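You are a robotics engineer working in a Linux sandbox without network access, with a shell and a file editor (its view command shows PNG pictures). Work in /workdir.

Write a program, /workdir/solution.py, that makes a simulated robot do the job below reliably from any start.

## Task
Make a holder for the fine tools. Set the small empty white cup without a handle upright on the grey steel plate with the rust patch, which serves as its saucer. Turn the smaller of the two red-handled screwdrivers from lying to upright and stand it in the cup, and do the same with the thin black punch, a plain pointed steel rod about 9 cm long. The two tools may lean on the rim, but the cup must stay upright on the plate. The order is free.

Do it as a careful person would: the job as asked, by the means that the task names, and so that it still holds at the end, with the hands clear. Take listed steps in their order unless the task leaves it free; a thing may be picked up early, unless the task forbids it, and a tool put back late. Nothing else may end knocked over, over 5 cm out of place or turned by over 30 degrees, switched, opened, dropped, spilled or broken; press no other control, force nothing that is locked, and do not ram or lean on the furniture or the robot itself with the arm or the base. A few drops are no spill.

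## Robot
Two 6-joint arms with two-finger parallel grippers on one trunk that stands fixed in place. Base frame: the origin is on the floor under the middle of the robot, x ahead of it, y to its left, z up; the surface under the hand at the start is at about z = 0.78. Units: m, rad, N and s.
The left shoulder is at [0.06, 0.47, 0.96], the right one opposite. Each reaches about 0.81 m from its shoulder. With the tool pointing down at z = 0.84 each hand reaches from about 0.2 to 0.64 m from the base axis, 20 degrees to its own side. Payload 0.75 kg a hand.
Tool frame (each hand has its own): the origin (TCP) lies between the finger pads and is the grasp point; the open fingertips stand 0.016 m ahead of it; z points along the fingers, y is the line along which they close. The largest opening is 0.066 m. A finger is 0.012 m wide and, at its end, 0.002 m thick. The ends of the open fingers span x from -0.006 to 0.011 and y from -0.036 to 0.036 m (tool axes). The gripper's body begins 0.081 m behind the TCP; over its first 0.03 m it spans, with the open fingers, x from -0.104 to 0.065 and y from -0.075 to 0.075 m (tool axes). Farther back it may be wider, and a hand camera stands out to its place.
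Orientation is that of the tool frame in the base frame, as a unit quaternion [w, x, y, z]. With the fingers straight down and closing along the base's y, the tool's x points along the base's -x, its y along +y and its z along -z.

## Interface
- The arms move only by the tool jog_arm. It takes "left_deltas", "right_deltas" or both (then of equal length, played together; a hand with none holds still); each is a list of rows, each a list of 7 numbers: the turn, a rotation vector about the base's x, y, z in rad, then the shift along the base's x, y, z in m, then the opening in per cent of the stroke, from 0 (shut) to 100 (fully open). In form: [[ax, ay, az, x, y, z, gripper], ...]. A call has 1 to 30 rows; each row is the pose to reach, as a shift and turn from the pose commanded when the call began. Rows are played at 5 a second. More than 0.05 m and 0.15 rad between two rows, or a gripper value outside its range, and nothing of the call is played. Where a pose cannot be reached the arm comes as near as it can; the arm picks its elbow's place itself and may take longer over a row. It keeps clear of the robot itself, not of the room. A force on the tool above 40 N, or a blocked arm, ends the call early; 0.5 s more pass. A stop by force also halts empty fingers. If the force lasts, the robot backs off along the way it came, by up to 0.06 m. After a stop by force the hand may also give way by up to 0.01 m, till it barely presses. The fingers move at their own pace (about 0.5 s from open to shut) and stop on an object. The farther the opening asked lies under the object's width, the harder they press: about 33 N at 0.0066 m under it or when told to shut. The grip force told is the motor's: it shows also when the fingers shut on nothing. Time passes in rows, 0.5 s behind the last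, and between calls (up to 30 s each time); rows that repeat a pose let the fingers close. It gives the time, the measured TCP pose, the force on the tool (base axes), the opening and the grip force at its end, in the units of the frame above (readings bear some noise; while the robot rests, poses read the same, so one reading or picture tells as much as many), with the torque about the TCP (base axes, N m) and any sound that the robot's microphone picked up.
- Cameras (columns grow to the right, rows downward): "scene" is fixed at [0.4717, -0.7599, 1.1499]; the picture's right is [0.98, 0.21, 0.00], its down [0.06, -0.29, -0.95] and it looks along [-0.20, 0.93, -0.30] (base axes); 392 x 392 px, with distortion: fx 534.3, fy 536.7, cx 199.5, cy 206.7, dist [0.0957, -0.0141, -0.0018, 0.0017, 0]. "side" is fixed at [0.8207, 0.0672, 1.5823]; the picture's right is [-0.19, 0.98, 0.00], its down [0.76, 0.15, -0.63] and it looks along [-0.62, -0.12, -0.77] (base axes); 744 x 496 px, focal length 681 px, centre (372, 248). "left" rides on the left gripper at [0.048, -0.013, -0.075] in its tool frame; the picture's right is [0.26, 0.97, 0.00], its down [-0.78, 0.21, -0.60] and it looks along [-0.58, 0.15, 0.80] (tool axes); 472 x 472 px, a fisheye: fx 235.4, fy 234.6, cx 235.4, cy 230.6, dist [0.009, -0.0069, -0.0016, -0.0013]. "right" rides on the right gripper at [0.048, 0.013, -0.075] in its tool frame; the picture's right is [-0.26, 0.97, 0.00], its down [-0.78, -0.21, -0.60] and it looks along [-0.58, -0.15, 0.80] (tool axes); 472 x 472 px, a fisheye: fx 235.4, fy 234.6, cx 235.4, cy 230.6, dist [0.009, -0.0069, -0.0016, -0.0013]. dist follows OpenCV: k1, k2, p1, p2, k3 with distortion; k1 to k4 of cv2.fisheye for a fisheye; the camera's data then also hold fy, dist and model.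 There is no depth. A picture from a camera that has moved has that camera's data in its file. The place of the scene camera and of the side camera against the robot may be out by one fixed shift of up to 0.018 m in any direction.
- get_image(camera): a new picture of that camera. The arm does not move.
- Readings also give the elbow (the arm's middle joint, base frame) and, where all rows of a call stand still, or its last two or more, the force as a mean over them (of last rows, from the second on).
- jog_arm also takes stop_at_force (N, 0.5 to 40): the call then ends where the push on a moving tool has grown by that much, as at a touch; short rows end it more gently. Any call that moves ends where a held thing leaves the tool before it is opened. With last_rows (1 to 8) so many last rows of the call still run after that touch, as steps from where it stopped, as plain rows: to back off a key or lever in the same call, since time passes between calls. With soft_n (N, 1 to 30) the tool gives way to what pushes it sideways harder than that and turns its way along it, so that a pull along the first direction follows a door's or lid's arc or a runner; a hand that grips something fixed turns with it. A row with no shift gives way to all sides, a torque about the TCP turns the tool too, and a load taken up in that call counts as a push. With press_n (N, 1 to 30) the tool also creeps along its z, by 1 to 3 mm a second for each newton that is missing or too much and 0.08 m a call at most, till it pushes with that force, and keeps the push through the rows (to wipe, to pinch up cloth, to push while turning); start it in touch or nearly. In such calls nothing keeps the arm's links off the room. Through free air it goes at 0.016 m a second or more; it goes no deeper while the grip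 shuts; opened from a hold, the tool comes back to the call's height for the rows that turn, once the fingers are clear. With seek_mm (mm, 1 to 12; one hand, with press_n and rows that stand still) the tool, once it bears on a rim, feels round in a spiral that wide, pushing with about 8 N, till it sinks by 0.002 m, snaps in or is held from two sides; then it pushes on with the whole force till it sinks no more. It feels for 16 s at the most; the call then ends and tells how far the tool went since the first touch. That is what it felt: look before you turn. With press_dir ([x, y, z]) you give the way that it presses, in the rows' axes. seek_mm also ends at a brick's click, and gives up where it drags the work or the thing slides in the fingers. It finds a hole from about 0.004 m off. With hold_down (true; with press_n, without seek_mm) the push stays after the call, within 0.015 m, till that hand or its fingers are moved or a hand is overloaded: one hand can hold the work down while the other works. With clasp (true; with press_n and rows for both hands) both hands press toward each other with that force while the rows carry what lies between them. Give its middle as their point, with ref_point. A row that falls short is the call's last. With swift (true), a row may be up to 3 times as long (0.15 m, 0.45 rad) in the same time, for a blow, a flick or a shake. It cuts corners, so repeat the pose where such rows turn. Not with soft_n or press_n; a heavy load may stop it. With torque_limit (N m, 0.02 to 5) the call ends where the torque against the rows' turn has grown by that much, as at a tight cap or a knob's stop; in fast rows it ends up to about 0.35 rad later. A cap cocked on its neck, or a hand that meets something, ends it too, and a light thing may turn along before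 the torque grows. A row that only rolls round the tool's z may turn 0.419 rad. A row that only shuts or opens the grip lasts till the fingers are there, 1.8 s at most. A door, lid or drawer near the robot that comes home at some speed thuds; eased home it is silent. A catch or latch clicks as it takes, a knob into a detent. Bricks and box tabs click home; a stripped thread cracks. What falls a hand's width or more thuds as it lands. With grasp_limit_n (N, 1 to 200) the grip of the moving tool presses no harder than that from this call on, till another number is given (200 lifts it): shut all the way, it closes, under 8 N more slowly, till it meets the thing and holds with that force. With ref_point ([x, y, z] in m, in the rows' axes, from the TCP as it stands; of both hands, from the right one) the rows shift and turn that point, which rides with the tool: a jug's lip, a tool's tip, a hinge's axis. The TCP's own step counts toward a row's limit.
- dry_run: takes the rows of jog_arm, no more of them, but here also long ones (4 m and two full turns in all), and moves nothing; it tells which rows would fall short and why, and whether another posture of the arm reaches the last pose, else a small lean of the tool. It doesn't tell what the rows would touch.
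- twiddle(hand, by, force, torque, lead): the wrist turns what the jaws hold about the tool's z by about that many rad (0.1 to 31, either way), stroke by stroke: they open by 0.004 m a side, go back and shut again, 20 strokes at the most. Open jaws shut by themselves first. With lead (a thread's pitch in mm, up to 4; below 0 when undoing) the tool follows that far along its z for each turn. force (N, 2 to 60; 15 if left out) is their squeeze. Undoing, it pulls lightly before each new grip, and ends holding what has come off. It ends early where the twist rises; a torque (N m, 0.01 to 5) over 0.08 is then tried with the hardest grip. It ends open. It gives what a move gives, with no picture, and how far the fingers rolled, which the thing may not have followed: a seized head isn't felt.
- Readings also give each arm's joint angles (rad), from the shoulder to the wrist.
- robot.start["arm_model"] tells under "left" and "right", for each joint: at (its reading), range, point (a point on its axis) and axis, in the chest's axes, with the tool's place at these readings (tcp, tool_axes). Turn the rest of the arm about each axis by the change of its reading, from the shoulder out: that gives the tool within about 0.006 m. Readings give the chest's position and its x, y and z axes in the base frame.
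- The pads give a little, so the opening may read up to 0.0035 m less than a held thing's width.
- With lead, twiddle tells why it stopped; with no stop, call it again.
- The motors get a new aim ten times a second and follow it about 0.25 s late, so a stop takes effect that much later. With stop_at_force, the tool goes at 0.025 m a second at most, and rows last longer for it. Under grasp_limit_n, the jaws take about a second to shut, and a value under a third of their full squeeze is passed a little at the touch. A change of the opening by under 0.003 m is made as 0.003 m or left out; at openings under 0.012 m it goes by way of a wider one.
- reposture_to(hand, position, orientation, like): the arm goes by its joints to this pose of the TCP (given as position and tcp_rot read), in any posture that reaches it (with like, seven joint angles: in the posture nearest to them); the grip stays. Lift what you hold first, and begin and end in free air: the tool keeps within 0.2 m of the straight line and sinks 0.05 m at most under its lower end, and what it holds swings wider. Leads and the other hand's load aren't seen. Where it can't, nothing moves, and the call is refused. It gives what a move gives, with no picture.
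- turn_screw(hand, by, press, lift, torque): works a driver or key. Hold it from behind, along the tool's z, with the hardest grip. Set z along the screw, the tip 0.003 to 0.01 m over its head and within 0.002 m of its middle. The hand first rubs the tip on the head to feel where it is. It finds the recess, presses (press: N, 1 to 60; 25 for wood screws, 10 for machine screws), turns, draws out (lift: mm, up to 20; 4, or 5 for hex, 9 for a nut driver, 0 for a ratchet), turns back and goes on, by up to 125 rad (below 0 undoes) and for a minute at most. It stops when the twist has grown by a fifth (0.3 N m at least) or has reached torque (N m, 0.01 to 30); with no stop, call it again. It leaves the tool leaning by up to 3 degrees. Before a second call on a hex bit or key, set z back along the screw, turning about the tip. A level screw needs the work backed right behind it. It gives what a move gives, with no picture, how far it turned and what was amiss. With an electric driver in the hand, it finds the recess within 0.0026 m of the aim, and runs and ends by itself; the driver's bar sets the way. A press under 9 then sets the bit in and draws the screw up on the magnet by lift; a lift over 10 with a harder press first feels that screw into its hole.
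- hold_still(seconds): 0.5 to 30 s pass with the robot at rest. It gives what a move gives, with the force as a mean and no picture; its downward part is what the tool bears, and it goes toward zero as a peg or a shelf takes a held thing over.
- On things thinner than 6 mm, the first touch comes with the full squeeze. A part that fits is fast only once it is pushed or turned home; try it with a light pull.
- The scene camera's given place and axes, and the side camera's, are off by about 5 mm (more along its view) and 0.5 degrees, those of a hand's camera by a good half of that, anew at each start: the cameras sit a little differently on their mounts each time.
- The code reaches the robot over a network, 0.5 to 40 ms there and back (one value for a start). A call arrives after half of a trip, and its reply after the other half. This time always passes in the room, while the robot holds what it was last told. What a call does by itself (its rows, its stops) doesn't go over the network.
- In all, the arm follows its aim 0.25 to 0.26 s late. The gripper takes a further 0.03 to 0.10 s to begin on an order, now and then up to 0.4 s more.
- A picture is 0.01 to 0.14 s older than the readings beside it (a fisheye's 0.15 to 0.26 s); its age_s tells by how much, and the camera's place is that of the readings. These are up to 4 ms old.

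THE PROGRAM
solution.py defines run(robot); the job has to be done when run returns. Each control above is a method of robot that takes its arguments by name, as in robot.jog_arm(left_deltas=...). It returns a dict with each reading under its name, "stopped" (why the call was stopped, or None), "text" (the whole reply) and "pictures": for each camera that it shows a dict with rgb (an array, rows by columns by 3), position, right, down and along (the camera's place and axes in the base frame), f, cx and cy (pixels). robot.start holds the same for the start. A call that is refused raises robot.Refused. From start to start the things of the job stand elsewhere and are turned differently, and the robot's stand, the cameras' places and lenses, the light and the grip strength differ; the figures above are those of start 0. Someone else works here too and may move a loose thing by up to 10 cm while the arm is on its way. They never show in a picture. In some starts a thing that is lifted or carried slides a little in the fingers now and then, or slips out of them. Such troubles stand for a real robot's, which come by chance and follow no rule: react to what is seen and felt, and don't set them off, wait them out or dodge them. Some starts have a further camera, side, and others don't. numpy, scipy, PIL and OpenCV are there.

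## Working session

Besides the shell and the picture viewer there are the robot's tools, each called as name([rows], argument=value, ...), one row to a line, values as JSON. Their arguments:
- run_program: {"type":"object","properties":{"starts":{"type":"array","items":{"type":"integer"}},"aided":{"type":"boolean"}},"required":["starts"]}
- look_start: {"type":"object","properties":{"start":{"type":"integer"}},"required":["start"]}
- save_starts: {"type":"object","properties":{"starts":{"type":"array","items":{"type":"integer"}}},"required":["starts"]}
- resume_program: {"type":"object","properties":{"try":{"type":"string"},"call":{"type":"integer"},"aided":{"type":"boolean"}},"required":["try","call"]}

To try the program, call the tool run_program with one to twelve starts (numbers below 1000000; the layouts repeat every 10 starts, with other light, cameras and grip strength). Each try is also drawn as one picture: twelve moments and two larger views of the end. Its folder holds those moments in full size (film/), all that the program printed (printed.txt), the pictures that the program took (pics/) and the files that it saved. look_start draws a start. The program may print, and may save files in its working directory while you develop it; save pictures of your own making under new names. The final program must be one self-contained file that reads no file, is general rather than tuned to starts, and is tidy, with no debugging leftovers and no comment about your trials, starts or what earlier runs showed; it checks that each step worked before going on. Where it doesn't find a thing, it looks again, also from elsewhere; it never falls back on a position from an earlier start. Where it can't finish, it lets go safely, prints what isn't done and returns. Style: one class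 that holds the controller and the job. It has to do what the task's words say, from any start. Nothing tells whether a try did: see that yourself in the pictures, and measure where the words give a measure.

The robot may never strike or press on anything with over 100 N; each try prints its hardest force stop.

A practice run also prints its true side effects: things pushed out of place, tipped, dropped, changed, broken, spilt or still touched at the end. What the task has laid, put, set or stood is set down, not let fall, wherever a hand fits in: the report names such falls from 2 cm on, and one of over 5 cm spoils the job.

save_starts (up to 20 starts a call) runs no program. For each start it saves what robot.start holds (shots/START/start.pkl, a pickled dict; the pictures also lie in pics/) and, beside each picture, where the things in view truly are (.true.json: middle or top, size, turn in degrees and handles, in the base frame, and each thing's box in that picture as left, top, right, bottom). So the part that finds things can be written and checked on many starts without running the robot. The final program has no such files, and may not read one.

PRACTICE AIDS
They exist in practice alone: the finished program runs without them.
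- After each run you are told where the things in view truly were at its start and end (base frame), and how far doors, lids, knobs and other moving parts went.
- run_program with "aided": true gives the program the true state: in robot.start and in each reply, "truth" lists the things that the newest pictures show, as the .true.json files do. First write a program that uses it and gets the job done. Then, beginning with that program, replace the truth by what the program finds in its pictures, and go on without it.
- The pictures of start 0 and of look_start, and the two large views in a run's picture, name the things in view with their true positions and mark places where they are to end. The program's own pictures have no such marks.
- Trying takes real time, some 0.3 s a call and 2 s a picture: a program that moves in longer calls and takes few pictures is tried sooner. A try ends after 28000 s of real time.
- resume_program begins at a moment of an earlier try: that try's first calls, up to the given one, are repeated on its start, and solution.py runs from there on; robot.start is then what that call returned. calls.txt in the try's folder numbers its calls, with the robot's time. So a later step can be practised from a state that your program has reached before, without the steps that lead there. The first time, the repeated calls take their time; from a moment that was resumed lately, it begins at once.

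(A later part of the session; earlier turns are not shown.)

```bash
cd /workdir; ls; ls runs | tail -20; wc -l src/*.py; cat build.sh; cat src/z_force.py
```

```text
bench.py
build.sh
core.py
geo.py
har.py
kin.py
mont.py
my
pics
reg.py
runs
shots
show.py
show2.py
solution.py
src
src_007
src_009
src_010
start0
t1.py
t10.py
t11.py
t12.py
t13.py
t14.py
t15.py
t16.py
t17.py
t18.py
t19.py
t2.py
t20.py
t21.py
t22.py
t23.py
t24.py
t25.py
t26.py
t27.py
t28.py
t29.py
t3.py
t30.py
t31.py
t32.py
t33.py
t34.py
t4.py
t5.py
t6.py
t7.py
t8.py
t9.py
tab.py
x1.py
x2.py
x3.py
008_start8
009_start0
009_start11
009_start12
009_start2
009_start6
009_start8
010_start0
010_start1
010_start3
010_start4
010_start5
010_start6
010_start7
010_start9
011_start20
011_start21
011_start23
011_start24
011_start26
  381 src/a_geom.py
  401 src/b_see.py
  943 src/c_job.py
   65 src/z_dev.py
   17 src/z_force.py
 1807 total
#!/bin/bash
cd /workdir
cat src/a_geom.py src/b_see.py src/c_job.py > core.py
case $1 in
 final) cp core.py solution.py;;
 aid) { cat core.py; echo "AID=True"; cat src/z_dev.py; } > solution.py;;
 *) { cat core.py; echo "AID=False"; cat src/z_dev.py; } > solution.py;;
esac
python3 -c "import ast;ast.parse(open('solution.py').read())"
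# forced detours, keyed on the layout
_ptg=ToolHolderJob.plan_tool_grasp; _ps=ToolHolderJob.plan_stand; _ld=ToolHolderJob.lay_down; _LAID=set()
def _mode(s):
    c=[t for t in s.robot.start['truth'] if t['name']=='steel plate'][0]['centre']
    return {(0.465,-0.08):'sense',(0.457,-0.097):'sense',(0.505,-0.169):'relay',(0.355,-0.186):'relay',(0.435,-0.133):'neg'}.get(tuple(c[:2]))
def plan_tool_grasp(s,name,choice=None):
    m=_mode(s)
    if choice is None and name not in _LAID and m in('sense','neg'):
        o=cheapest(_ptg(s,name,(h,-1 if m=='sense' else 1,l)) for h in HANDS for l in ((0,10,-10) if m=='sense' else (-20,)))
        if o.cost<40: return o
    return _ptg(s,name,choice)
def plan_stand(s,hand,*a,**k):
    if _mode(s)=='relay' and hand=='left': return SimpleNamespace(cost=np.inf)
    return _ps(s,hand,*a,**k)
def lay_down(s,hand):
    _LAID.add(s.held[hand].name); _ld(s,hand)
ToolHolderJob.plan_tool_grasp=plan_tool_grasp; ToolHolderJob.plan_stand=plan_stand; ToolHolderJob.lay_down=lay_down
```

```bash
cd /workdir; cat src/c_job.py | head -520
```

```text
# --------------------------------------------------------------------------------------- job

FAST, SLOW, CREEP = 0.028, 0.012, 0.005  # m per row
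ROOM_CELL, ROOM_HEIGHT = 0.01, 0.16
MARGIN = 0.015 * np.array([[1, 1, -1], [1, -1, -1], [-1, 1, -1], [-1, -1, -1]])
# Outlooks over the bench: x, y to the hand's own side, z, heading to its own side, tilt.
SURVEY = ((0.40, 0.30, 1.04, -20, 0), (0.38, 0.16, 0.99, -85, -12), (0.40, 0.08, 0.98, -35, 28),
          (0.36, 0.05, 0.98, -5, 0))
PARKED = (0.27, 0.40, 1.10, -20, 0)
# The quality that a fit needs: anywhere, and close to where the thing was seen before.
LEAST_QUALITY = {"cup": (0.68, 0.45), "plate": (0.62, 0.5), "punch": (0.75, 0.7),
                 "screwdriver": (0.7, 0.62)}
GRIP_WIDTH = {"cup": (0.044, 0.060), "punch": (0.003, 0.009), "screwdriver": (0.007, 0.014)}
CUP_GRIP_DEPTH = 0.018
TRIES = 10  # for each of the three steps


def cheapest(options):
    return min(options, key=lambda option: option.cost)


def clear_opening(name):
    """The opening at which the fingers pass a thing on both sides."""
    return STROKE if name == "cup" else 2 * TOOLS[name].radius + 0.014


class ToolHolderJob:
    """Controls both arms and does the job.  A step that fails raises RuntimeError."""

    def __init__(self, robot):
        self.robot = robot
        self.reading = robot.start
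        self.calibration = np.zeros(len(CALIBRATION_SPREAD))
        self.views, self.ties, self.cast, self.mount = [], [], {}, {}
        for hand in HANDS:
            picture = robot.start["pictures"][hand]
            self.cast[hand] = colour_cast(make_view(picture, hand, robot.start))
            self.views.append(make_view(picture, hand, robot.start, self.cast[hand]))
            tcp, axes = forward(hand, self.joints(hand))
            self.mount[hand] = (self.views[-1].position - tcp) @ axes
        self.sag = {hand: JOINT_SAG.copy() for hand in HANDS}
        self.aim = {hand: self.joints(hand) + JOINT_SAG for hand in HANDS}
        self.adrift = set()  # hands whose commanded pose a stop has changed
        self.opening = {hand: STROKE for hand in HANDS}
        self.held = {}  # hand: the thing in it, with marks in the tool frame
        self.room = np.stack([bench_grid(ROOM_CELL, BENCH_Z + height)
                              for height in np.arange(0.02, ROOM_HEIGHT, ROOM_CELL)], 2)
        self.seen_clear = np.zeros(self.room.shape[:3], bool)
        self.seen_mat = np.zeros(self.room.shape[:2], bool)
        self.unknown = np.ones(self.seen_clear.shape)
        self.bench_front = None
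        self.things = {}  # name: where it was seen last
        self.mistaken = {name: [] for name in LEAST_QUALITY}  # solids of mere look-alikes
        self.offered = set()  # tools that were over the cup and may be in it
        self.stood = {}  # name: a tool seen standing in the cup

    # ------------------------------------------------------------------------------ the arms

    def joints(self, hand):
        return read_joints(self.reading, hand)

    def offsets(self, hand):
        return hand_errors(self.calibration, hand)[0]

    def pose_at(self, hand, q):
        """The true pose of the TCP at the motor angles q."""
        position, axes = forward(hand, q + self.offsets(hand))
        return position - self.calibration[-1] * UP, axes

    def pose(self, hand):
        """The true pose of the TCP now."""
        q = self.joints(hand)
        position, axes = corrected(hand, q, self.offsets(hand),
                                   np.array(self.reading[hand + "_position"]), forward(hand, q)[1])
        return position - self.calibration[-1] * UP, axes

    def solve(self, hand, position, axes, slack=0.0):
        """Motor angles for a true pose, or None where the arm can't take it."""
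        q = inverse(hand, position + self.calibration[-1] * UP, axes)
        if q is None:
            return None
        q = q - self.offsets(hand)
        return q if np.all(q > JOINT_LOW - slack) and np.all(q < JOINT_HIGH + slack) else None

    def line(self, hand, q, position, axes, step):
        """Motor angles along the straight way from q to a pose, or None."""
        start, start_axes = self.pose_at(hand, q)
        rotvec = turn_between(start_axes, axes)
        count = int(max(np.linalg.norm(position - start) / step,
                        np.linalg.norm(rotvec) / (4 * step))) + 1
        path = [q]
        for share in np.arange(1, count + 1) / count:
            path.append(self.solve(hand, start + share * (position - start),
                                   turn(share * rotvec) @ start_axes, slack=0.05))
            if path[-1] is None or np.abs(path[-1] - path[-2]).max() > 0.5:
                return None
        return path[1:]

    def swing(self, hand, q, position, axes, step):
        """Like line, but the wrist's joints turn evenly, which keeps them off their limits."""
        goal = self.solve(hand, position, axes, slack=0.05)
        if goal is None:
            return None
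        offsets = self.offsets(hand)
        start, end = forward(hand, q + offsets)[0], forward(hand, goal + offsets)[0]
        count = int(max(np.linalg.norm(end - start), np.abs(goal - q).max() / 4.3) / step) + 1
        path = []
        for share in np.arange(1, count) / count:
            even = q + share * (goal - q)
            exact = inverse_position(hand, start + share * (end - start), even + offsets)
            usable = exact is not None and exact[2] - offsets[2] > JOINT_LOW[2]
            path.append(exact - offsets if usable else even)
        return path + [goal]

    def follow(self, hand, path, opening=None, rest=1):
        """Plays a path of motor angles, each joint commanded ahead of it by its friction."""
        if opening is not None:
            self.opening[hand] = opening
        start = self.joints(hand)
        aims, lead, mark, way = [self.aim[hand]], self.aim[hand] - start, start, np.zeros(6)
        for q in path:
            moving = np.abs(q - mark) > 0.002
            way = np.where(moving, np.sign(q - mark), way)
            mark = np.where(moving, q, mark)
            aim = q + np.where(way != 0, self.sag[hand] + friction(hand, q, way), lead)
            (a, a_axes), (b, b_axes) = forward(hand, aims[-1]), forward(hand, aim)
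            parts = int(max(np.linalg.norm(b - a) / 0.04,
                            np.linalg.norm(turn_between(a_axes, b_axes)) / 0.135)) + 1
            aims += list(np.linspace(aims[-1], aim, parts + 1)[1:])
        self.play(hand, aims[1:] + aims[-1:] * rest)
        if np.linalg.norm(forward(hand, path[-1])[0] - self.reading[hand + "_position"]) > 0.035:
            self.aim[hand] = self.joints(hand) + self.sag[hand]
            self.adrift.add(hand)
            raise RuntimeError(f"the {hand} arm fell short")
        lag = self.aim[hand] - self.joints(hand) - friction(hand, path[-1], way)
        sag = np.clip(lag, JOINT_SAG - 0.03, JOINT_SAG + 0.03)
        self.sag[hand] += 0.7 * (way != 0) * (sag - self.sag[hand])

    def play(self, hand, aims):
        """Sends commanded joint angles to the robot as rows of TCP poses."""
        percent = float(np.clip(100 * self.opening[hand] / STROKE, 0, 100))
        for first in range(0, len(aims), 30):
            origin, origin_axes = forward(hand, self.aim[hand])
            poses = [forward(hand, aim) for aim in aims[first:first + 30]]
            rows = [np.r_[turn_between(origin_axes, axes), position - origin, percent].tolist()
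                    for position, axes in poses]
            try:
                self.reading = self.robot.jog_arm(**{hand + "_deltas": rows})
            except self.robot.Refused as refusal:
                raise RuntimeError(f"a move of the {hand} arm was refused: {refusal}") from None
            self.aim[hand] = aims[first:first + 30][-1]
            if self.reading["stopped"]:
                self.aim = {each: self.joints(each) for each in HANDS}
                self.adrift = set(HANDS)
                raise RuntimeError(f"the {hand} arm {self.reading['stopped']}")

    def regain(self, hand):
        """Commands the present pose outright, so that the commanded pose is known again."""
        self.sag[hand] = JOINT_SAG.copy()
        aim = self.joints(hand) + JOINT_SAG
        position, axes = forward(hand, aim)
        try:
            self.reading = self.robot.reposture_to(
                hand=hand, position=position.tolist(), like=self.reading[hand + "_joint angles"],
                orientation=np.roll(Rotation.from_matrix(axes).as_quat(), 1).tolist())
        except self.robot.Refused:
            return
        self.aim[hand] = aim
        self.adrift.discard(hand)

    def grip(self, hand, opening):
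        """Sets the fingers and returns the opening that they come to."""
        self.opening[hand] = opening
        self.play(hand, [self.aim[hand]] * 4)
        return self.reading[hand + "_opening"]

    def move(self, hand, position, axes, step=SLOW, opening=None):
        path = self.line(hand, self.joints(hand), position, axes, step)
        if path is None:
            raise RuntimeError(f"the {hand} arm has no straight way to {position.round(3)}")
        self.follow(hand, path, opening)

    def settle(self, hand, position, axes, tolerance=0.002):
        """Corrects the pose till the TCP is within tolerance of position."""
        for _ in range(4):
            if np.linalg.norm(self.pose(hand)[0] - position) < tolerance:
                return
            self.move(hand, position, axes, CREEP)

    def rise(self, hand, height, step=SLOW):
        """Lifts the hand; at the end of its reach it draws back as it goes."""
        position, axes = self.pose(hand)
        back = unit(at_height(SHOULDER[hand] - position, 0))
        for retreat in (0.0, 0.2, 0.5, 1.0):
            path = self.line(hand, self.joints(hand), position + height * (UP + retreat * back),
                             axes, step)
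            if path is not None:
                return self.follow(hand, path)
        raise RuntimeError(f"the {hand} arm can't rise")

    def body(self, hand, opening=0.0):
        """Points that outline a hand and what it holds, in the tool frame.  A tool may swing."""
        points = hand_points(max(self.reading[hand + "_opening"], opening))
        held = self.held.get(hand)
        if held is None:
            return points
        if held.name == "cup":
            return np.concatenate([points, solid("cup", held.marks)])
        rod = np.linspace(PINCH, held.marks[1], 4)[1:] - PINCH
        return np.concatenate([points] + [PINCH + rod @ rot_y(angle) for angle in (0, 0.5, 1.0)])

    def arm_points(self, hand, position, axes):
        """Points that outline a hand at a pose, and its forearm."""
        q = self.solve(hand, position, axes, slack=0.5)
        forearm = tube([position - HAND_LENGTH * axes[:, 2], elbow_at(hand, q)], 0.03)
        forearm = np.linspace(*np.split(forearm[::4], 2), 7).reshape(-1, 3)
        return np.concatenate([hand_points(self.opening[hand]) @ axes.T + position, forearm])

    def travel(self, hand, position, axes, opening=None, step=FAST):
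        """Brings the hand to a pose by the lowest way that keeps it and its load clear."""
        q = self.joints(hand)
        start, start_axes = self.pose_at(hand, q)
        body, routes = self.body(hand, opening or 0), []
        for height in (0.0, 0.88, 0.92, 0.96, 1.0, 1.06):
            if 0 < height <= min(start[2], position[2]):
                continue
            above = at_height(position, max(height, position[2]))
            path = [q]
            if height > start[2]:
                path = self.line(hand, q, at_height(start, height), start_axes, step)
            across = path and self.swing(hand, path[-1], above, axes, step)
            down = across and self.line(hand, across[-1], position, axes, step)
            if down:
                path = path + across + down
                poses = [self.pose_at(hand, joints) for joints in path]
                cost = self.crowding(np.array([body @ frame.T + at for at, frame in poses])).sum()
                routes.append((cost + 0.04 * len(path), path))
        if not routes:
            raise RuntimeError(f"the {hand} arm has no way to {position.round(3)}")
        self.follow(hand, min(routes, key=lambda route: route[0])[1], opening)

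    def outlook(self, hand, x, y, z, heading, tilt):
        side = SIDE[hand]
        return np.array([x, side * y, z]), hand_axes(np.radians(side * heading), np.radians(tilt))

    def is_parked(self, hand):
        return np.linalg.norm(self.pose(hand)[0] - self.outlook(hand, *PARKED)[0]) < 0.04

    def park(self, hand):
        if not self.is_parked(hand):
            self.travel(hand, *self.outlook(hand, *PARKED))

    def make_way_for(self, hand):
        self.park(OTHER[hand])

    def strain(self, hand, *poses):
        """How awkward the worst of these poses is: near a limit, or with the forearm rolled far."""
        postures = [self.solve(hand, *pose) for pose in poses]
        if any(q is None for q in postures):
            return np.inf
        return max(8 * np.clip(0.3 - np.minimum(q - JOINT_LOW, JOINT_HIGH - q), 0, None).sum()
                   + 0.3 * abs(q[3]) + 0.1 * abs(q[5]) for q in postures)

    # ------------------------------------------------------------------------------ the room

    def look(self, hand):
        """Takes a picture, improves the calibration with it and notes the free room it shows."""
        picture = self.robot.get_image(camera=hand)["pictures"][hand]
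        view = make_view(picture, hand, self.reading, self.cast[hand])
        view.position, view.axes = camera_pose(view, self.calibration)
        self.views.append(view)
        if self.bench_front is not None:
            view.texture = mat_texture(view, bench_grid(TEXTURE_CELL, BENCH_Z))
            partners = sorted(self.views[:-1],
                              key=lambda other: -(other.texture[1] * view.texture[1]).sum())[:3]
            self.calibrate([(view, other) for other in partners], 0.015)
            self.note_room(view)
        return view

    def calibrate(self, pairs, reach):
        grid = bench_grid(TEXTURE_CELL, BENCH_Z)
        for view in {id(view): view for pair in pairs for view in pair}.values():
            view.texture = mat_texture(view, grid)
        for first, second in pairs:
            points = match_textures(first.texture, second.texture, grid, reach)
            if points is not None:
                self.ties.append(tie_views(first, second, points))
        if self.ties:
            self.calibration = fit_calibration(self.ties, self.calibration)
        for view in self.views:
            view.position, view.axes = camera_pose(view, self.calibration)

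    def note_room(self, view):
        """A place is free if the mat is seen through it, or under it along the bench's front."""
        x = self.room[..., 0] - self.bench_front
        self.seen_mat |= sample(view, view.mat, bench_grid(ROOM_CELL, BENCH_Z)) > 0.9
        strip = grown(self.seen_mat[np.abs(x[:, 0, 0] - 0.03).argmin()][None], -1)[..., None]
        self.note_clear((sample(view, grown(view.mat > 0, -1).astype(np.float32), self.room) > 0.9)
                        | (x < 0) | ((x < 0.06) & strip))

    def note_clear(self, places):
        self.seen_clear |= places
        self.unknown = uniform_filter((~self.seen_clear).astype(np.float32), 3) ** 2

    def cells(self, points):
        """Indices of the room's nearest cells."""
        cells = np.round((points - self.room[0, 0, 0]) / ROOM_CELL).astype(int)
        return tuple(np.moveaxis(np.clip(cells, 0, np.array(self.unknown.shape) - 1), -1, 0))

    def crowding(self, points, mind_cup=True):
        """A penalty for points of a hand that come near the stand, the cup or unknown room."""
        x, z = points[..., 0], points[..., 2]
        struck = ((x < STAND_FRONT + 0.012) & (z < STAND_TOP + 0.022)) | (z < BENCH_Z - 0.004)
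        if mind_cup and "cup" in self.things:
            rim = self.things["cup"].marks[1]
            top = rim[2] + (0.03 if self.stood else 0.012)
            struck |= (gap(points, rim) < CUP_RADIUS + 0.022) & (z < top)
        unknown = self.unknown[self.cells(points)] * (z < BENCH_Z + ROOM_HEIGHT)
        return (5.0 * struck + 0.5 * unknown).sum(-1)

    def mat_room(self, but):
        """For each place of the bench, how far the mat is free around it, of all but one thing."""
        places, free = bench_grid(ROOM_CELL, BENCH_Z), self.seen_mat.copy()
        for name, thing in self.things.items():
            if name != but:
                free &= gap(places, thing.marks.mean(0)) > (0.045 if name in TOOLS else 0.06)
        return ROOM_CELL * cv2.distanceTransform(free.astype(np.uint8), cv2.DIST_L2, 5)

    def survey(self):
        """Looks over the bench with both hands, calibrates, and finds the things."""
        for hand in HANDS:
            self.make_way_for(hand)
            for outlook in SURVEY:
                self.travel(hand, *self.outlook(hand, *outlook))
                self.look(hand)
        for reach in (0.045, 0.025, 0.008):
            self.ties = []
            self.calibrate(list(combinations(self.views, 2)), reach)
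        grid = bench_grid(TEXTURE_CELL, BENCH_Z)
        cover = np.max([view.texture[1] for view in self.views], axis=0).mean(1)
        self.bench_front = grid[np.argmax(cover > 0.5 * cover.max()), 0, 0] - 0.005
        for view in self.views:
            self.note_room(view)
        for name in LEAST_QUALITY:
            self.pick_out(name, self.views[2:])

    def pick_out(self, name, views, leniency=0.0):
        """Notes the thing's best fit in these views, if there is one; sharp views count more."""
        fits = [(thing.quality - 80 * footprint(view, thing.marks[0]), thing) for view in views
                if (thing := self.spot(name, view, leniency=leniency))]
        if fits:
            self.things[name] = max(fits, key=lambda fit: fit[0])[1]

    def spot(self, name, view, known=None, radius=0.0, leniency=0.0):
        """Looks for a thing in a view, within radius of where it was known, or anywhere."""
        hidden = [solid(held.name, self.in_base(hand, held.marks))
                  for hand, held in self.held.items()]
        other = OTHER[view.hand]
        if view is self.views[-1] and not self.is_parked(other):
            hidden += [self.in_base(other, part)
                       for part in hand_parts(self.reading[other + "_opening"])]
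        if name != "cup" and "cup" in self.things:
            hidden.append(solid("cup", self.things["cup"].marks))
        hidden += self.mistaken[name]
        if name == "cup":
            thing = find_cup(view, known, radius, hidden)
        elif name == "plate":
            thing = find_plate(view, known, radius, hidden)
        else:
            thing = find_lying_tool(view, name, known, radius, hidden, self.things.get("plate"))
        least = LEAST_QUALITY[name][radius == NEARBY] - leniency
        return thing if thing and thing.quality > least else None

    def update(self, name, view):
        """Measures a thing anew in a view; returns how far it has moved, inf if it isn't seen."""
        old = self.things[name]
        near, new = self.spot(name, view, old, NEARBY), self.spot(name, view, old, 0.15)
        if near and (new is None or new.quality < near.quality + 0.05):
            new = near
        if new is None:
            return np.inf
        self.things[name] = new
        if name == "plate":
            self.note_clear(over_plate(new, self.room))
        return np.linalg.norm(new.marks - old.marks, axis=1).max()

    def vantage(self, hand, target, sight, tilts, distances, penalty):
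        """The handiest pose in which the camera sees target along sight (tool frame)."""
        body, now, options = hand_points(STROKE), self.joints(hand), []
        for swivel, (i, tilt), (j, distance) in product(range(-90, 91, 15), enumerate(tilts),
                                                        enumerate(distances)):
            axes = hand_axes(bearing(target - SHOULDER[hand]) + np.radians(swivel),
                             np.radians(tilt))
            camera = target - distance * axes @ unit(np.array(sight))
            position = camera - axes @ self.mount[hand]
            cost = self.strain(hand, (position, axes)) + 0.6 * (i + j) + self.is_parked(hand)
            if cost < np.inf:
                cost += 2 * self.crowding(body @ axes.T + position + MARGIN[:, None]).sum()
                cost += penalty(camera, position, axes)
                cost += 0.3 * np.abs(self.solve(hand, position, axes) - now).max()
            options.append(SimpleNamespace(cost=cost, hand=hand, position=position, axes=axes))
        return cheapest(options)

    def look_down_at(self, target, distance=0.16, used=(), tilts=(8, 18, -2, 30, 45)):
        """Takes a close picture of a place from above, from another side than the used views."""
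        def sameness(camera, *_):
            return sum(10 * ramp(np.linalg.norm(unit(camera - target) - unit(view.position - target)),
                                 0.025 * max(tilts[0], 20), 0) for view in used)

        pose = cheapest(self.vantage(hand, target, (-0.13, 0, 1), tilts,
                                     distance + np.array([0, 0.04, 0.1]), sameness)
                        for hand in HANDS)
        if pose.cost == np.inf:
            raise RuntimeError(f"no hand gets a view of {target.round(3)}")
        self.make_way_for(pose.hand)
        self.travel(pose.hand, pose.position, pose.axes, STROKE)
        return self.look(pose.hand)

    def search(self, name):
        """Looks over the whole bench again for a thing."""
        self.things.pop(name, None)
        views = []
        for hand in sorted(HANDS, key=self.is_parked):
            self.make_way_for(hand)
            for outlook in SURVEY:
                self.travel(hand, *self.outlook(hand, *outlook), STROKE)
                views.append(self.look(hand))
            self.pick_out(name, views[-len(SURVEY):])
            if name in self.things:
                return
        self.pick_out(name, views, leniency=0.15)
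        if name not in self.things:
            self.mistaken[name] = []
            raise RuntimeError(f"the {name} was not found")

    def locate(self, name):
        """Finds a thing wherever it is now, and returns a close view of it."""
        for _ in range(4):
            if name not in self.things:
                self.search(name)
            used = []
            for distance in (0.16, 0.24, 0.18):
                marks = self.things[name].marks
                used.append(self.look_down_at(at_height(marks.mean(0), marks[:, 2].max()),
                                              distance, used))
                change = self.update(name, used[-1])
                if change < 0.025:
                    return used[-1]
                if change < np.inf:
                    used = []
            if used:
                missed = self.things.pop(name)
                if name in TOOLS and missed.quality > 0:
                    self.mistaken[name].append(solid(name, missed.marks))
        raise RuntimeError(f"no clear view of the {name}")

    # ------------------------------------------------------------------------------ grasping

    def in_base(self, hand, points):
        position, axes = self.pose(hand)
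        return position + points @ axes.T

    def approach(self, name, plan, heights, opening):
        """Lowers an open hand over a thing while pictures confirm its place; returns the grasp."""
        for _ in range(5):
            grasp = plan()
            if grasp.cost == np.inf:
                raise RuntimeError(f"no hand can take the {name} as it is placed")
            hand = grasp.hand
            self.make_way_for(hand)
            self.travel(hand, grasp.position + heights[0] * UP, grasp.axes, STROKE)
            change = self.update(name, self.look(hand))
            checked = plan(grasp.choice) if change < 0.012 else None
            if checked and checked.cost < grasp.cost + 3:
                self.opening[hand] = opening
                self.play(hand, [self.aim[hand]] * 2)
                self.move(hand, checked.position + heights[1] * UP, checked.axes, 0.008)
                change = self.update(name, self.look(hand))
                checked = plan(grasp.choice) if change < 0.006 else None
                if checked and checked.cost < np.inf:
                    self.settle(hand, checked.position + heights[1] * UP, checked.axes)
                    return checked
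                self.rise(hand, 0.04)
            if change == np.inf:
                self.locate(name)
        raise RuntimeError(f"the {name} did not stay in view")

    def holds(self, hand, name):
        low, high = GRIP_WIDTH[name]
        return low < self.reading[hand + "_opening"] < high

    def take(self, hand, name):
        """Notes a thing as held, as it was last seen."""
        position, axes = self.pose(hand)
        self.held[hand] = thing_at((self.things[name].marks - position) @ axes, name=name)

    def update_held(self, hand, view):
        """Measures the held thing anew; returns how far it has slid, inf if it isn't made out."""
        held, (position, axes) = self.held[hand], self.pose(hand)
        if not self.holds(hand, held.name):
            raise RuntimeError(f"the {held.name} slipped out of the fingers")
        marks = self.in_base(hand, held.marks)
        if held.name == "cup":
            found = find_held_cup(view, marks[1])
            found.marks = (found.marks - position) @ axes
        else:
            cup = self.things["cup"]
            found = find_held_tool(view, held, position, axes,
                                   cup if marks[1, 2] < cup.marks[1, 2] else None)
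        if found.quality < 0.45:
            return np.inf
        slid, held.marks = np.linalg.norm(found.marks - held.marks, axis=1).max(), found.marks
        return slid

    def let_go(self, hand):
        """Opens the fingers just clear of the held thing and notes where that is."""
        held = self.held.pop(hand)
        self.things[held.name] = thing_at(self.in_base(hand, held.marks), quality=0.0)
```

```bash
cd /workdir; cat src/c_job.py | sed -n 520,950p
```

```text
        self.things[held.name] = thing_at(self.in_base(hand, held.marks), quality=0.0)
        self.grip(hand, clear_opening(held.name))

    # ------------------------------------------------------------------------------- the cup

    def cup_seat(self):
        """Where on the plate the cup's base goes: a little toward the arm with the longer way."""
        plate = self.things["plate"]
        centre = plate.marks[0]
        far = max(SHOULDER.values(), key=lambda shoulder: gap(shoulder, centre))
        shift = unit(at_height(far - centre, 0)) * np.clip(gap(far, centre) - 0.74, 0, 0.015)
        limit = np.r_[PLATE_SIZE / 2 - CUP_RADIUS - 0.008, 0]
        return centre + plate.axes @ np.clip(shift @ plate.axes, -limit, limit)

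    def cup_is_seated(self):
        base, rim = self.things["cup"].marks
        return (over_plate(self.things["plate"], rim, CUP_RADIUS - 0.002)
                and gap(base, rim) < 0.011)

    def plan_cup_grasp(self, choice=None):
        (base, rim), seat, body = self.things["cup"].marks, self.cup_seat(), hand_points(STROKE)
        upright = aligning(UP, rim - base) if gap(base, rim) > 0.006 else np.eye(3)
        position, target = rim - CUP_GRIP_DEPTH * upright[:, 2], seat + (CUP_HEIGHT - CUP_GRIP_DEPTH) * UP
        plans = []
        for hand, tilt, swivel in ([choice] if choice else
                                   product(HANDS, (12, 0, 22, 32, 42), range(-90, 91, 15))):
            axes, seat_axes = [
                hand_axes(bearing(place - SHOULDER[hand]) + np.radians(swivel), np.radians(tilt))
                for place in (base, seat)]
            axes = upright @ axes
            cost = self.strain(hand, (position, axes), (position + 0.06 * UP, axes),
                               (target, seat_axes), (target + 0.06 * UP, seat_axes))
            if cost < np.inf:
                cost += 0.03 * abs(tilt - 10) + 0.01 * abs(swivel)
                cost += self.crowding(body @ axes.T + position + 0.02 * UP, mind_cup=False)
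                cost += sum(3 * ramp(abs((tool.marks[0] - rim) @ axes[:, 1]), 0.01, 0.025)
                            for tool in self.stood.values())
            plans.append(SimpleNamespace(cost=cost, hand=hand, position=position, axes=axes,
                                         seat_axes=seat_axes, choice=(hand, tilt, swivel)))
        return cheapest(plans)

    def cup_pose(self, hand, axes, place):
        """The pose near these axes in which the held cup stands upright on a place."""
        base, rim = self.held[hand].marks
        if gap(axes @ rim, axes @ base) > 0.002:
            axes = aligning(axes @ (rim - base), UP) @ axes
        return place - axes @ base, axes

    def carry_cup(self, hand, axes, place):
        """Brings the held cup, low and slowly, to just over a place."""
        position, axes = self.cup_pose(hand, axes, at_height(place, BENCH_Z + 0.021))
        self.travel(hand, position, axes, step=SLOW)
        self.settle(hand, position, axes, 0.003)

    def lower_cup(self, hand, axes, place):
        position, axes = self.cup_pose(hand, axes, place)
        self.move(hand, position - 0.002 * UP, axes, 0.003)
        self.settle(hand, position - 0.001 * UP, axes, 0.004)
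        self.let_go(hand)
        self.rise(hand, 0.055, 0.007)

    def set_cup_on_plate(self):
        grasp = self.approach("cup", self.plan_cup_grasp, (0.06, 0.04), STROKE)
        hand, axes = grasp.hand, grasp.axes
        self.move(hand, grasp.position, axes, CREEP)
        self.settle(hand, grasp.position, axes, 0.003)
        if self.update("cup", self.look(hand)) > 0.006:
            raise RuntimeError("the cup is not between the fingers")
        self.grip(hand, 0.0)
        if not self.holds(hand, "cup"):
            raise RuntimeError("the fingers did not close on the cup")
        self.take(hand, "cup")
        origin = self.held[hand].origin = self.things.pop("cup").marks[0]
        self.note_clear(gap(self.room, origin) < CUP_RADIUS + 0.02)
        self.move(hand, grasp.position + (BENCH_Z + 0.021 - origin[2]) * UP, axes, CREEP)
        self.update_held(hand, self.look(hand))
        for _ in range(4):
            self.carry_cup(hand, grasp.seat_axes, self.cup_seat())
            view = self.look(hand)
            slid, moved = self.update_held(hand, view), self.update("plate", view)
            if moved == np.inf:
                raise RuntimeError("the plate is not under the cup")
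            if slid < 0.004 and moved < 0.005:
                return self.lower_cup(hand, grasp.seat_axes, self.cup_seat())
        raise RuntimeError("the cup did not come to rest over the plate")

    # ----------------------------------------------------------------------------- the tools

    def plan_tool_grasp(self, name, choice=None):
        """A pinch near the butt, best with the tip on the camera's side, so it can point down."""
        (butt, tip), kind = self.things[name].marks, TOOLS[name]
        body, way, plans = hand_points(clear_opening(name)), unit(tip - butt), []
        pinch = butt + kind.grip_in * way
        for hand, sense, lean in [choice] if choice else product(HANDS, (1, -1), kind.leans):
            axes = hand_axes(bearing(-sense * way), -np.radians(lean))
            position = at_height(pinch - FINGERTIP * axes[:, 2],
                                 pinch[2] - kind.radius - (body @ axes[2]).min())
            cost = self.strain(hand, (position, axes), (position + 0.05 * UP, axes))
            if cost < np.inf:
                stand = self.plan_stand(hand, name, (np.array([butt, tip]) - position) @ axes)
                cost += 3 * self.crowding(body @ axes.T + position) + 0.7 * kind.leans.index(lean)
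                cost += min(stand.cost, 25)
            plans.append(SimpleNamespace(cost=cost, hand=hand, position=position, axes=axes,
                                         choice=(hand, sense, lean)))
        return cheapest(plans)

    def plan_stand(self, hand, name, marks, swivels=range(-75, 76, 15)):
        """The pose in which a tool, held with these marks, stands in the cup clear of the other.

        The hand keeps off the side from which the other hand is to watch."""
        rim, radius = self.things["cup"].marks[1], TOOLS[name].radius
        body, way = hand_points(clear_opening(name)), unit(marks[1] - marks[0])
        feet = rim - (CUP_HEIGHT - CUP_FLOOR - 0.002) * UP + np.concatenate(
            [r * level(np.arange(0, 2 * np.pi, np.pi / 8)) for r in (0, 0.005, 0.01, 0.014)])
        best = SimpleNamespace(cost=np.inf)
        for swivel, lean in product(swivels, (10, 4, -4, -10)):
            heading = bearing(rim - SHOULDER[hand]) + np.radians(swivel)
            axes = hand_axes(heading, np.arctan2(way[0], way[2]) - np.radians(lean))
            shafts = feet[:, None] - np.linspace(0, CUP_HEIGHT, 8)[:, None] * (axes @ way)
            room = CUP_BORE - gap(shafts, rim).max(1)
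            for other, tool in self.stood.items():
                ends = tool.marks * [1, 1, 0]
                room = np.minimum(room, 0.004 + segment_distance(feet * [1, 1, 0], *ends))
                room = np.minimum(room, segment_distance(shafts, *tool.marks).min(1)
                                  - TOOLS[other].radius)
            merit = np.minimum(room - radius, 0.010) - 0.1 * gap(feet, rim)
            position = feet[merit.argmax()] - axes @ marks[1]
            cost = self.strain(hand, (position, axes), (position + (CUP_HEIGHT + 0.012) * UP, axes))
            if cost < best.cost:
                points = body @ axes.T + position
                cost += self.crowding(points, mind_cup=False) + 0.05 * (10 - lean)
                cost += 500 * (0.010 - merit.max())
                cost += 3 * ramp(level(heading) @ unit(rim - SHOULDER[OTHER[hand]]), 0.2, 0.9)
                cost += sum(4 * ramp(gap(points, tool.marks[0]).min(), 0.018, 0.008)
                            for tool in self.stood.values())
                if cost < best.cost:
                    best = SimpleNamespace(cost=cost, position=position, axes=axes, swivel=swivel)
        return best

    def touch_down(self, hand, position, axes):
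        """Lowers the fingertips till the bench holds them back, then takes the load off them."""
        self.move(hand, position + 0.006 * UP, axes, CREEP)
        self.settle(hand, position + 0.006 * UP, axes)
        sag, over, height = self.sag[hand].copy(), self.joints(hand), np.inf
        for depth in (0.002, 0.0045, 0.007, 0.0095):
            self.move(hand, position - depth * UP, axes, 0.003)
            self.sag[hand] = sag.copy()
            before, height = height, self.pose(hand)[0][2]
            if before - height < 0.001 and height < position[2] + 0.004:
                break
        q, pressing = self.joints(hand), self.aim[hand]
        self.play(hand, [q + sag + friction(hand, q, 0.4 * np.sign(over - q))] * 2)
        if self.pose(hand)[0][2] > height + 0.001:
            self.play(hand, [pressing] * 2)

    def pick_tool(self, name):
        """Takes a lying tool by its butt and returns the hand."""
        if name not in self.things or self.things[name].quality == 0:
            self.locate(name)
        self.offered.discard(name)
        grasp = self.approach(name, lambda choice=None: self.plan_tool_grasp(name, choice),
                              (0.05, 0.016), clear_opening(name))
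        hand = grasp.hand
        self.touch_down(hand, grasp.position, grasp.axes)
        self.grip(hand, 0.0)
        if not self.holds(hand, name) or self.update(name, self.look(hand)) > 0.009:
            self.grip(hand, clear_opening(name))
            raise RuntimeError(f"the fingers did not close on the butt of the {name}")
        self.take(hand, name)
        self.seen_mat |= segment_distance(bench_grid(ROOM_CELL, BENCH_Z),
                                          *self.things[name].marks) < 0.012
        return hand

    def carry(self, hand, position, axes):
        """Lifts the held tool and brings it to a pose, low over free mat, where a fall does least.

        The direct way is shifted sideways and in height, step by step, as is cheapest overall."""
        held, (start, start_axes) = self.held[hand], self.pose(hand)
        lift = self.line(hand, self.joints(hand), start + 0.03 * UP, start_axes, 0.007)
        direct = lift and self.swing(hand, lift[-1], position, axes, FAST)
        if not direct:
            raise RuntimeError(f"the {hand} arm has no way to carry the {held.name}")
        poses = [self.pose_at(hand, q) for q in lift[-1:] * 6 + direct + direct[-1:] * 7]
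        steps = np.arange(-6, 7)[:, None]
        shifts = 0.02 * steps[:, None] * unit(np.cross(UP, position - start)) + 0.015 * steps * UP
        room, body = self.mat_room(held.name), self.body(hand)
        ends = np.concatenate([held.marks, finger_points(0, 1)])
        totals = [np.where(shifts.any(-1), np.inf, 0.0)]
        for at, frame in poses:
            places = at + shifts
            points = places[:, :, None] + body @ frame.T
            points[..., 2] = np.maximum(points[..., 2], BENCH_Z)
            middle = places + frame @ held.marks.mean(0)
            exposed = ramp(room[self.cells(middle)[:2]], 0.06, 0)
            cost = 4 * self.crowding(points) + 10 * (middle[..., 2] - BENCH_Z) * (1 + 2 * exposed)
            cost += 100 * (places[..., 2] + (ends @ frame[2]).min() < BENCH_Z + 0.022)
            cost += [[100 * (self.solve(hand, place, frame, 0.05) is None) for place in row]
                     for row in places]
            totals.append(minimum_filter(totals[-1], 3) + cost + np.linalg.norm(shifts, axis=-1))
        shift, path = np.zeros(3), direct[-1:]
        for (at, frame), total in zip(poses[::-1], totals[::-1]):
            near = np.linalg.norm(shifts - shift, axis=-1) < 0.027
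            shift = shifts[near][total[near].argmin()]
            q = self.solve(hand, at + shift, frame, 0.05)
            if q is not None and np.abs(q - path[0]).max() > 0.001:
                path.insert(0, q)
        path = np.repeat(lift[-1:] + path + direct[-1:], 2, axis=0)
        self.follow(hand, lift + list(uniform_filter(path, (3, 1), mode="nearest"))[1:])

    def free_places(self, hand):
        """The middles of a few free stretches of mat, best within reach of both arms."""
        places, room = bench_grid(ROOM_CELL, BENCH_Z), self.mat_room(self.held[hand].name)
        cost = 8 * ramp(room, 0.06, 0.0) + sum(
            (1 + 3 * (each == hand)) * ramp(gap(places, SHOULDER[each]), 0.52, 0.6) for each in HANDS)
        cost += 2 * gap(places, self.pose(hand)[0])
        for _ in range(5):
            best = np.unravel_index(cost.argmin(), cost.shape)
            yield cost[best], places[best]
            cost = np.where(gap(places, places[best]) < 0.035, np.inf, cost)

    def lay_down(self, hand):
        """Lays the held tool on free mat, handy for the arm nearer the cup.

        The hand comes down on an arc round the tip's place: however the tool has swung, its tip
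        lands there and it is turned flat."""
        held, options = self.held[hand], []
        way, length = unit(held.marks[1] - held.marks[0]), np.linalg.norm(held.marks[1] - PINCH)
        lean = np.clip(np.arctan2(way[2], way[0]), 0, 0.35)
        nearer = min(SHOULDER.values(), key=lambda at: gap(at, self.things["cup"].marks[0]))
        body = hand_points(clear_opening(held.name))
        for (cost, place), heading in product(self.free_places(hand), np.radians(range(0, 360, 15))):
            axes, flat = hand_axes(heading, -lean), -level(heading)
            tip = at_height(place + length / 2 * flat - axes @ PINCH,
                            BENCH_Z - (body @ axes[2]).min())
            arc = [tip + length * (np.sin(slope) * UP - np.cos(slope) * flat)
                   for slope in np.linspace(1.4, 0, 15)]
            cost += self.strain(hand, (arc[0], axes), (arc[-1], axes))
            if cost < np.inf:
                cost += sum(self.crowding(body @ axes.T + position) for position in arc[::7]) / 2
                cost -= 2 * flat @ unit(at_height(nearer - place, 0))
            options.append(SimpleNamespace(cost=cost, arc=arc, axes=axes,
                                           marks=place + np.outer([-0.5, 0.5], length * flat)))
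        plan = cheapest(options)
        self.make_way_for(hand)
        self.travel(hand, plan.arc[0], plan.axes)
        path = [self.solve(hand, position, plan.axes, slack=0.1) for position in plan.arc[1:]]
        self.follow(hand, [q for q in path if q is not None])
        self.let_go(hand)
        self.things[held.name] = thing_at(plan.marks)
        self.offered.discard(held.name)
        self.rise(hand, 0.05)

    def watch(self, hand, stand, used):
        """Brings the other hand to where it sees the cup and the tool over it from the side."""
        rim, watcher = self.things["cup"].marks[1], OTHER[hand]
        busy = KDTree(np.concatenate([
            self.arm_points(hand, stand.position + height * UP, stand.axes)
            for height in (0.0, 0.05, 0.11)]))
        tool = rim + np.linspace(0.02, 0.09, 8)[:, None] * UP

        def penalty(camera, position, axes):
            room = busy.query(self.arm_points(watcher, position, axes))[0].min()
            behind = hit_level(camera, tool - camera, BENCH_Z)
            on_mat = self.seen_mat[self.cells(behind)[:2]]
            return ((np.inf if room < 0.035 else 6 * ramp(room, 0.065, 0.035)) - 2 * on_mat.mean()
                    - 6 * abs(unit(at_height(camera - rim, 0)) @ stand.axes[:, 1])
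                    + sum(8 * ramp(np.linalg.norm(camera - view.position), 0.1, 0) for view in used))

        pose = self.vantage(watcher, rim + 0.03 * UP, (-0.25, 0, 1), (30, 20, 40, 50),
                            (0.22, 0.25, 0.28, 0.32, 0.38), penalty)
        if pose.cost == np.inf:
            raise RuntimeError(f"the {watcher} hand gets no view of the cup")
        self.travel(watcher, pose.position, pose.axes, STROKE)

    def hover(self, hand, name, swivels=range(-75, 76, 15)):
        """Holds the tool upright over the cup; returns the pose in which it will stand there."""
        stand = self.plan_stand(hand, name, self.held[hand].marks, swivels)
        if stand.cost > 25:
            raise RuntimeError(f"the {hand} hand can't stand the {name} as it holds it")
        above = stand.position + (CUP_HEIGHT + (0.026 if self.stood else 0.012)) * UP
        if name not in self.offered:
            self.offered.add(name)
            self.carry(hand, above, stand.axes)
        else:
            self.travel(hand, above, stand.axes)
        self.settle(hand, above, stand.axes)
        return stand

    def aim_at_cup(self, hand, name):
        """Corrects the hover by side views till they confirm both cup and tool."""
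        stand, used = self.hover(hand, name), []
        self.watch(hand, stand, used)
        for _ in range(6):
            view = self.look(OTHER[hand])
            slid, moved = self.update_held(hand, view), self.update("cup", view)
            if moved < np.inf and not self.cup_is_seated():
                raise RuntimeError("the cup is not where it was on the plate")
            change = max(slid, moved)
            if change < 0.004:
                return stand
            if change < 0.015:
                stand = self.hover(hand, name, [stand.swivel])
                continue
            self.make_way_for(hand)
            if change < np.inf:
                stand = self.hover(hand, name)
            elif len(used) < 2:
                used.append(view)
            else:
                break
            self.watch(hand, stand, used)
        raise RuntimeError(f"the {name} was not seen at rest over the cup")

    def stand_tool(self, name):
        hand = self.pick_tool(name)
        stand = self.aim_at_cup(hand, name)
        for height in (CUP_HEIGHT - 0.02, 0.0):
            self.move(hand, stand.position + (height + 0.002) * UP, stand.axes, CREEP)
            self.settle(hand, stand.position + height * UP, stand.axes, 0.004)
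            view = self.look(OTHER[hand])
            slid, moved = self.update_held(hand, view), self.update("cup", view)
            if 0.008 < moved < np.inf or (height > 0 and max(slid, moved) == np.inf):
                raise RuntimeError(f"the {name} was not seen to go into the cup")
            tip, (base, rim) = self.in_base(hand, self.held[hand].marks[1]), self.things["cup"].marks
            if gap(tip, rim) > CUP_BORE or tip[2] > base[2] + CUP_FLOOR + height + 0.012:
                raise RuntimeError(f"the {name} did not go into the cup")
        self.let_go(hand)
        self.move(hand, stand.position + 0.02 * UP - 0.03 * stand.axes[:, 2], stand.axes, CREEP)
        self.rise(hand, 0.035)

    # ------------------------------------------------------------------------------- the job

    def inspect(self):
        """Finds out from close by where cup and plate are and which tools stand in the cup."""
        view, sightings, self.stood = self.locate("cup"), [], {}
        if "plate" not in self.things or self.update("plate", view) > 0.01:
            self.locate("plate")
        while len(self.stood) < len(self.offered) and len(sightings) < 4:
            view = self.look_down_at(self.things["cup"].marks[1], 0.16,
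                                     [used for used, _ in sightings], (32, 40, 24, 48))
            if self.update("cup", view) > 0.01:
                raise RuntimeError("the cup did not stay in its place")
            sightings.append((view, self.things["cup"]))
            if len(sightings) > 1:
                tools = {name: find_standing_tool(sightings, name) for name in self.offered}
                self.stood = {name: tool for name, tool in tools.items() if tool.quality > 0.25}

    def steps_left(self):
        seated = {"cup", "plate"} <= set(self.things) and self.cup_is_seated()
        return ["cup"] * (not seated) + [name for name in TOOLS if name not in self.stood]

    def free_hands(self):
        """After a failed step: lifts the hands clear and sets down what is still held."""
        for hand in HANDS:
            held = self.held.get(hand)
            if held and not self.holds(hand, held.name):
                self.let_go(hand)
            elif not held and self.opening[hand] == 0:
                self.grip(hand, min(self.reading[hand + "_opening"] + 0.014, STROKE))
            height = self.pose(hand)[0][2]
            if hand not in self.held and height < 0.91:
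                self.rise(hand, 0.06)
            elif held and held.name in self.offered and height < 0.97:
                self.rise(hand, 0.98 - height)
            if hand in self.adrift:
                self.regain(hand)
        for hand, held in list(self.held.items()):
            if held.name == "cup":
                axes = self.pose(hand)[1]
                self.carry_cup(hand, axes, held.origin)
                self.lower_cup(hand, axes, held.origin)
            else:
                self.lay_down(hand)

    def put_down_here(self, hand):
        """The last resort: lowers a held thing straight down as far as it goes and lets go."""
        position, axes = self.pose(hand)
        lowest = self.in_base(hand, np.r_[self.held[hand].marks, hand_points(0)])[:, 2].min()
        self.attempt(self.move, hand, position + (BENCH_Z + 0.003 - lowest) * UP, axes, CREEP)
        self.let_go(hand)
        self.rise(hand, 0.06)

    def attempt(self, step, *args):
        """Runs a step and tells whether it went through."""
        try:
            step(*args)
            return True
        except Exception as trouble:
            print(f"{step.__name__}: {trouble}")
            return False

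    def run(self):
        """Checks what is left to do and does the next step, till all is done or out of tries."""
        tries, todo = dict.fromkeys(("inspect", "cup", *TOOLS), 0), ["cup", *TOOLS]
        surveyed = any(self.attempt(self.survey) for _ in range(3))
        while surveyed and tries["inspect"] < 4:
            if not any(self.attempt(self.free_hands) for _ in range(3)):
                break
            if not self.attempt(self.inspect):
                tries["inspect"] += 1
                continue
            todo = self.steps_left()
            name = next((name for name in (["cup"] if "cup" in todo else todo)
                         if tries[name] < TRIES), None)
            if name is None:
                break
            if name == "cup":
                self.attempt(self.set_cup_on_plate)
            else:
                self.attempt(self.stand_tool, name)
            tries[name] += 1 if name in self.things or self.held else TRIES / 2
        for hand in list(self.held):
            self.attempt(self.put_down_here, hand)
        for hand in HANDS:
            self.attempt(self.park, hand)
        for name in todo:
            place = "on the plate" if name == "cup" else "in the cup"
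            print(f"Not done: the {name} was not seen to stand {place}.")
        if not todo:
            print("Done: the cup is on the plate and both tools stand in it.")


def run(robot):
    ToolHolderJob(robot).run()
```

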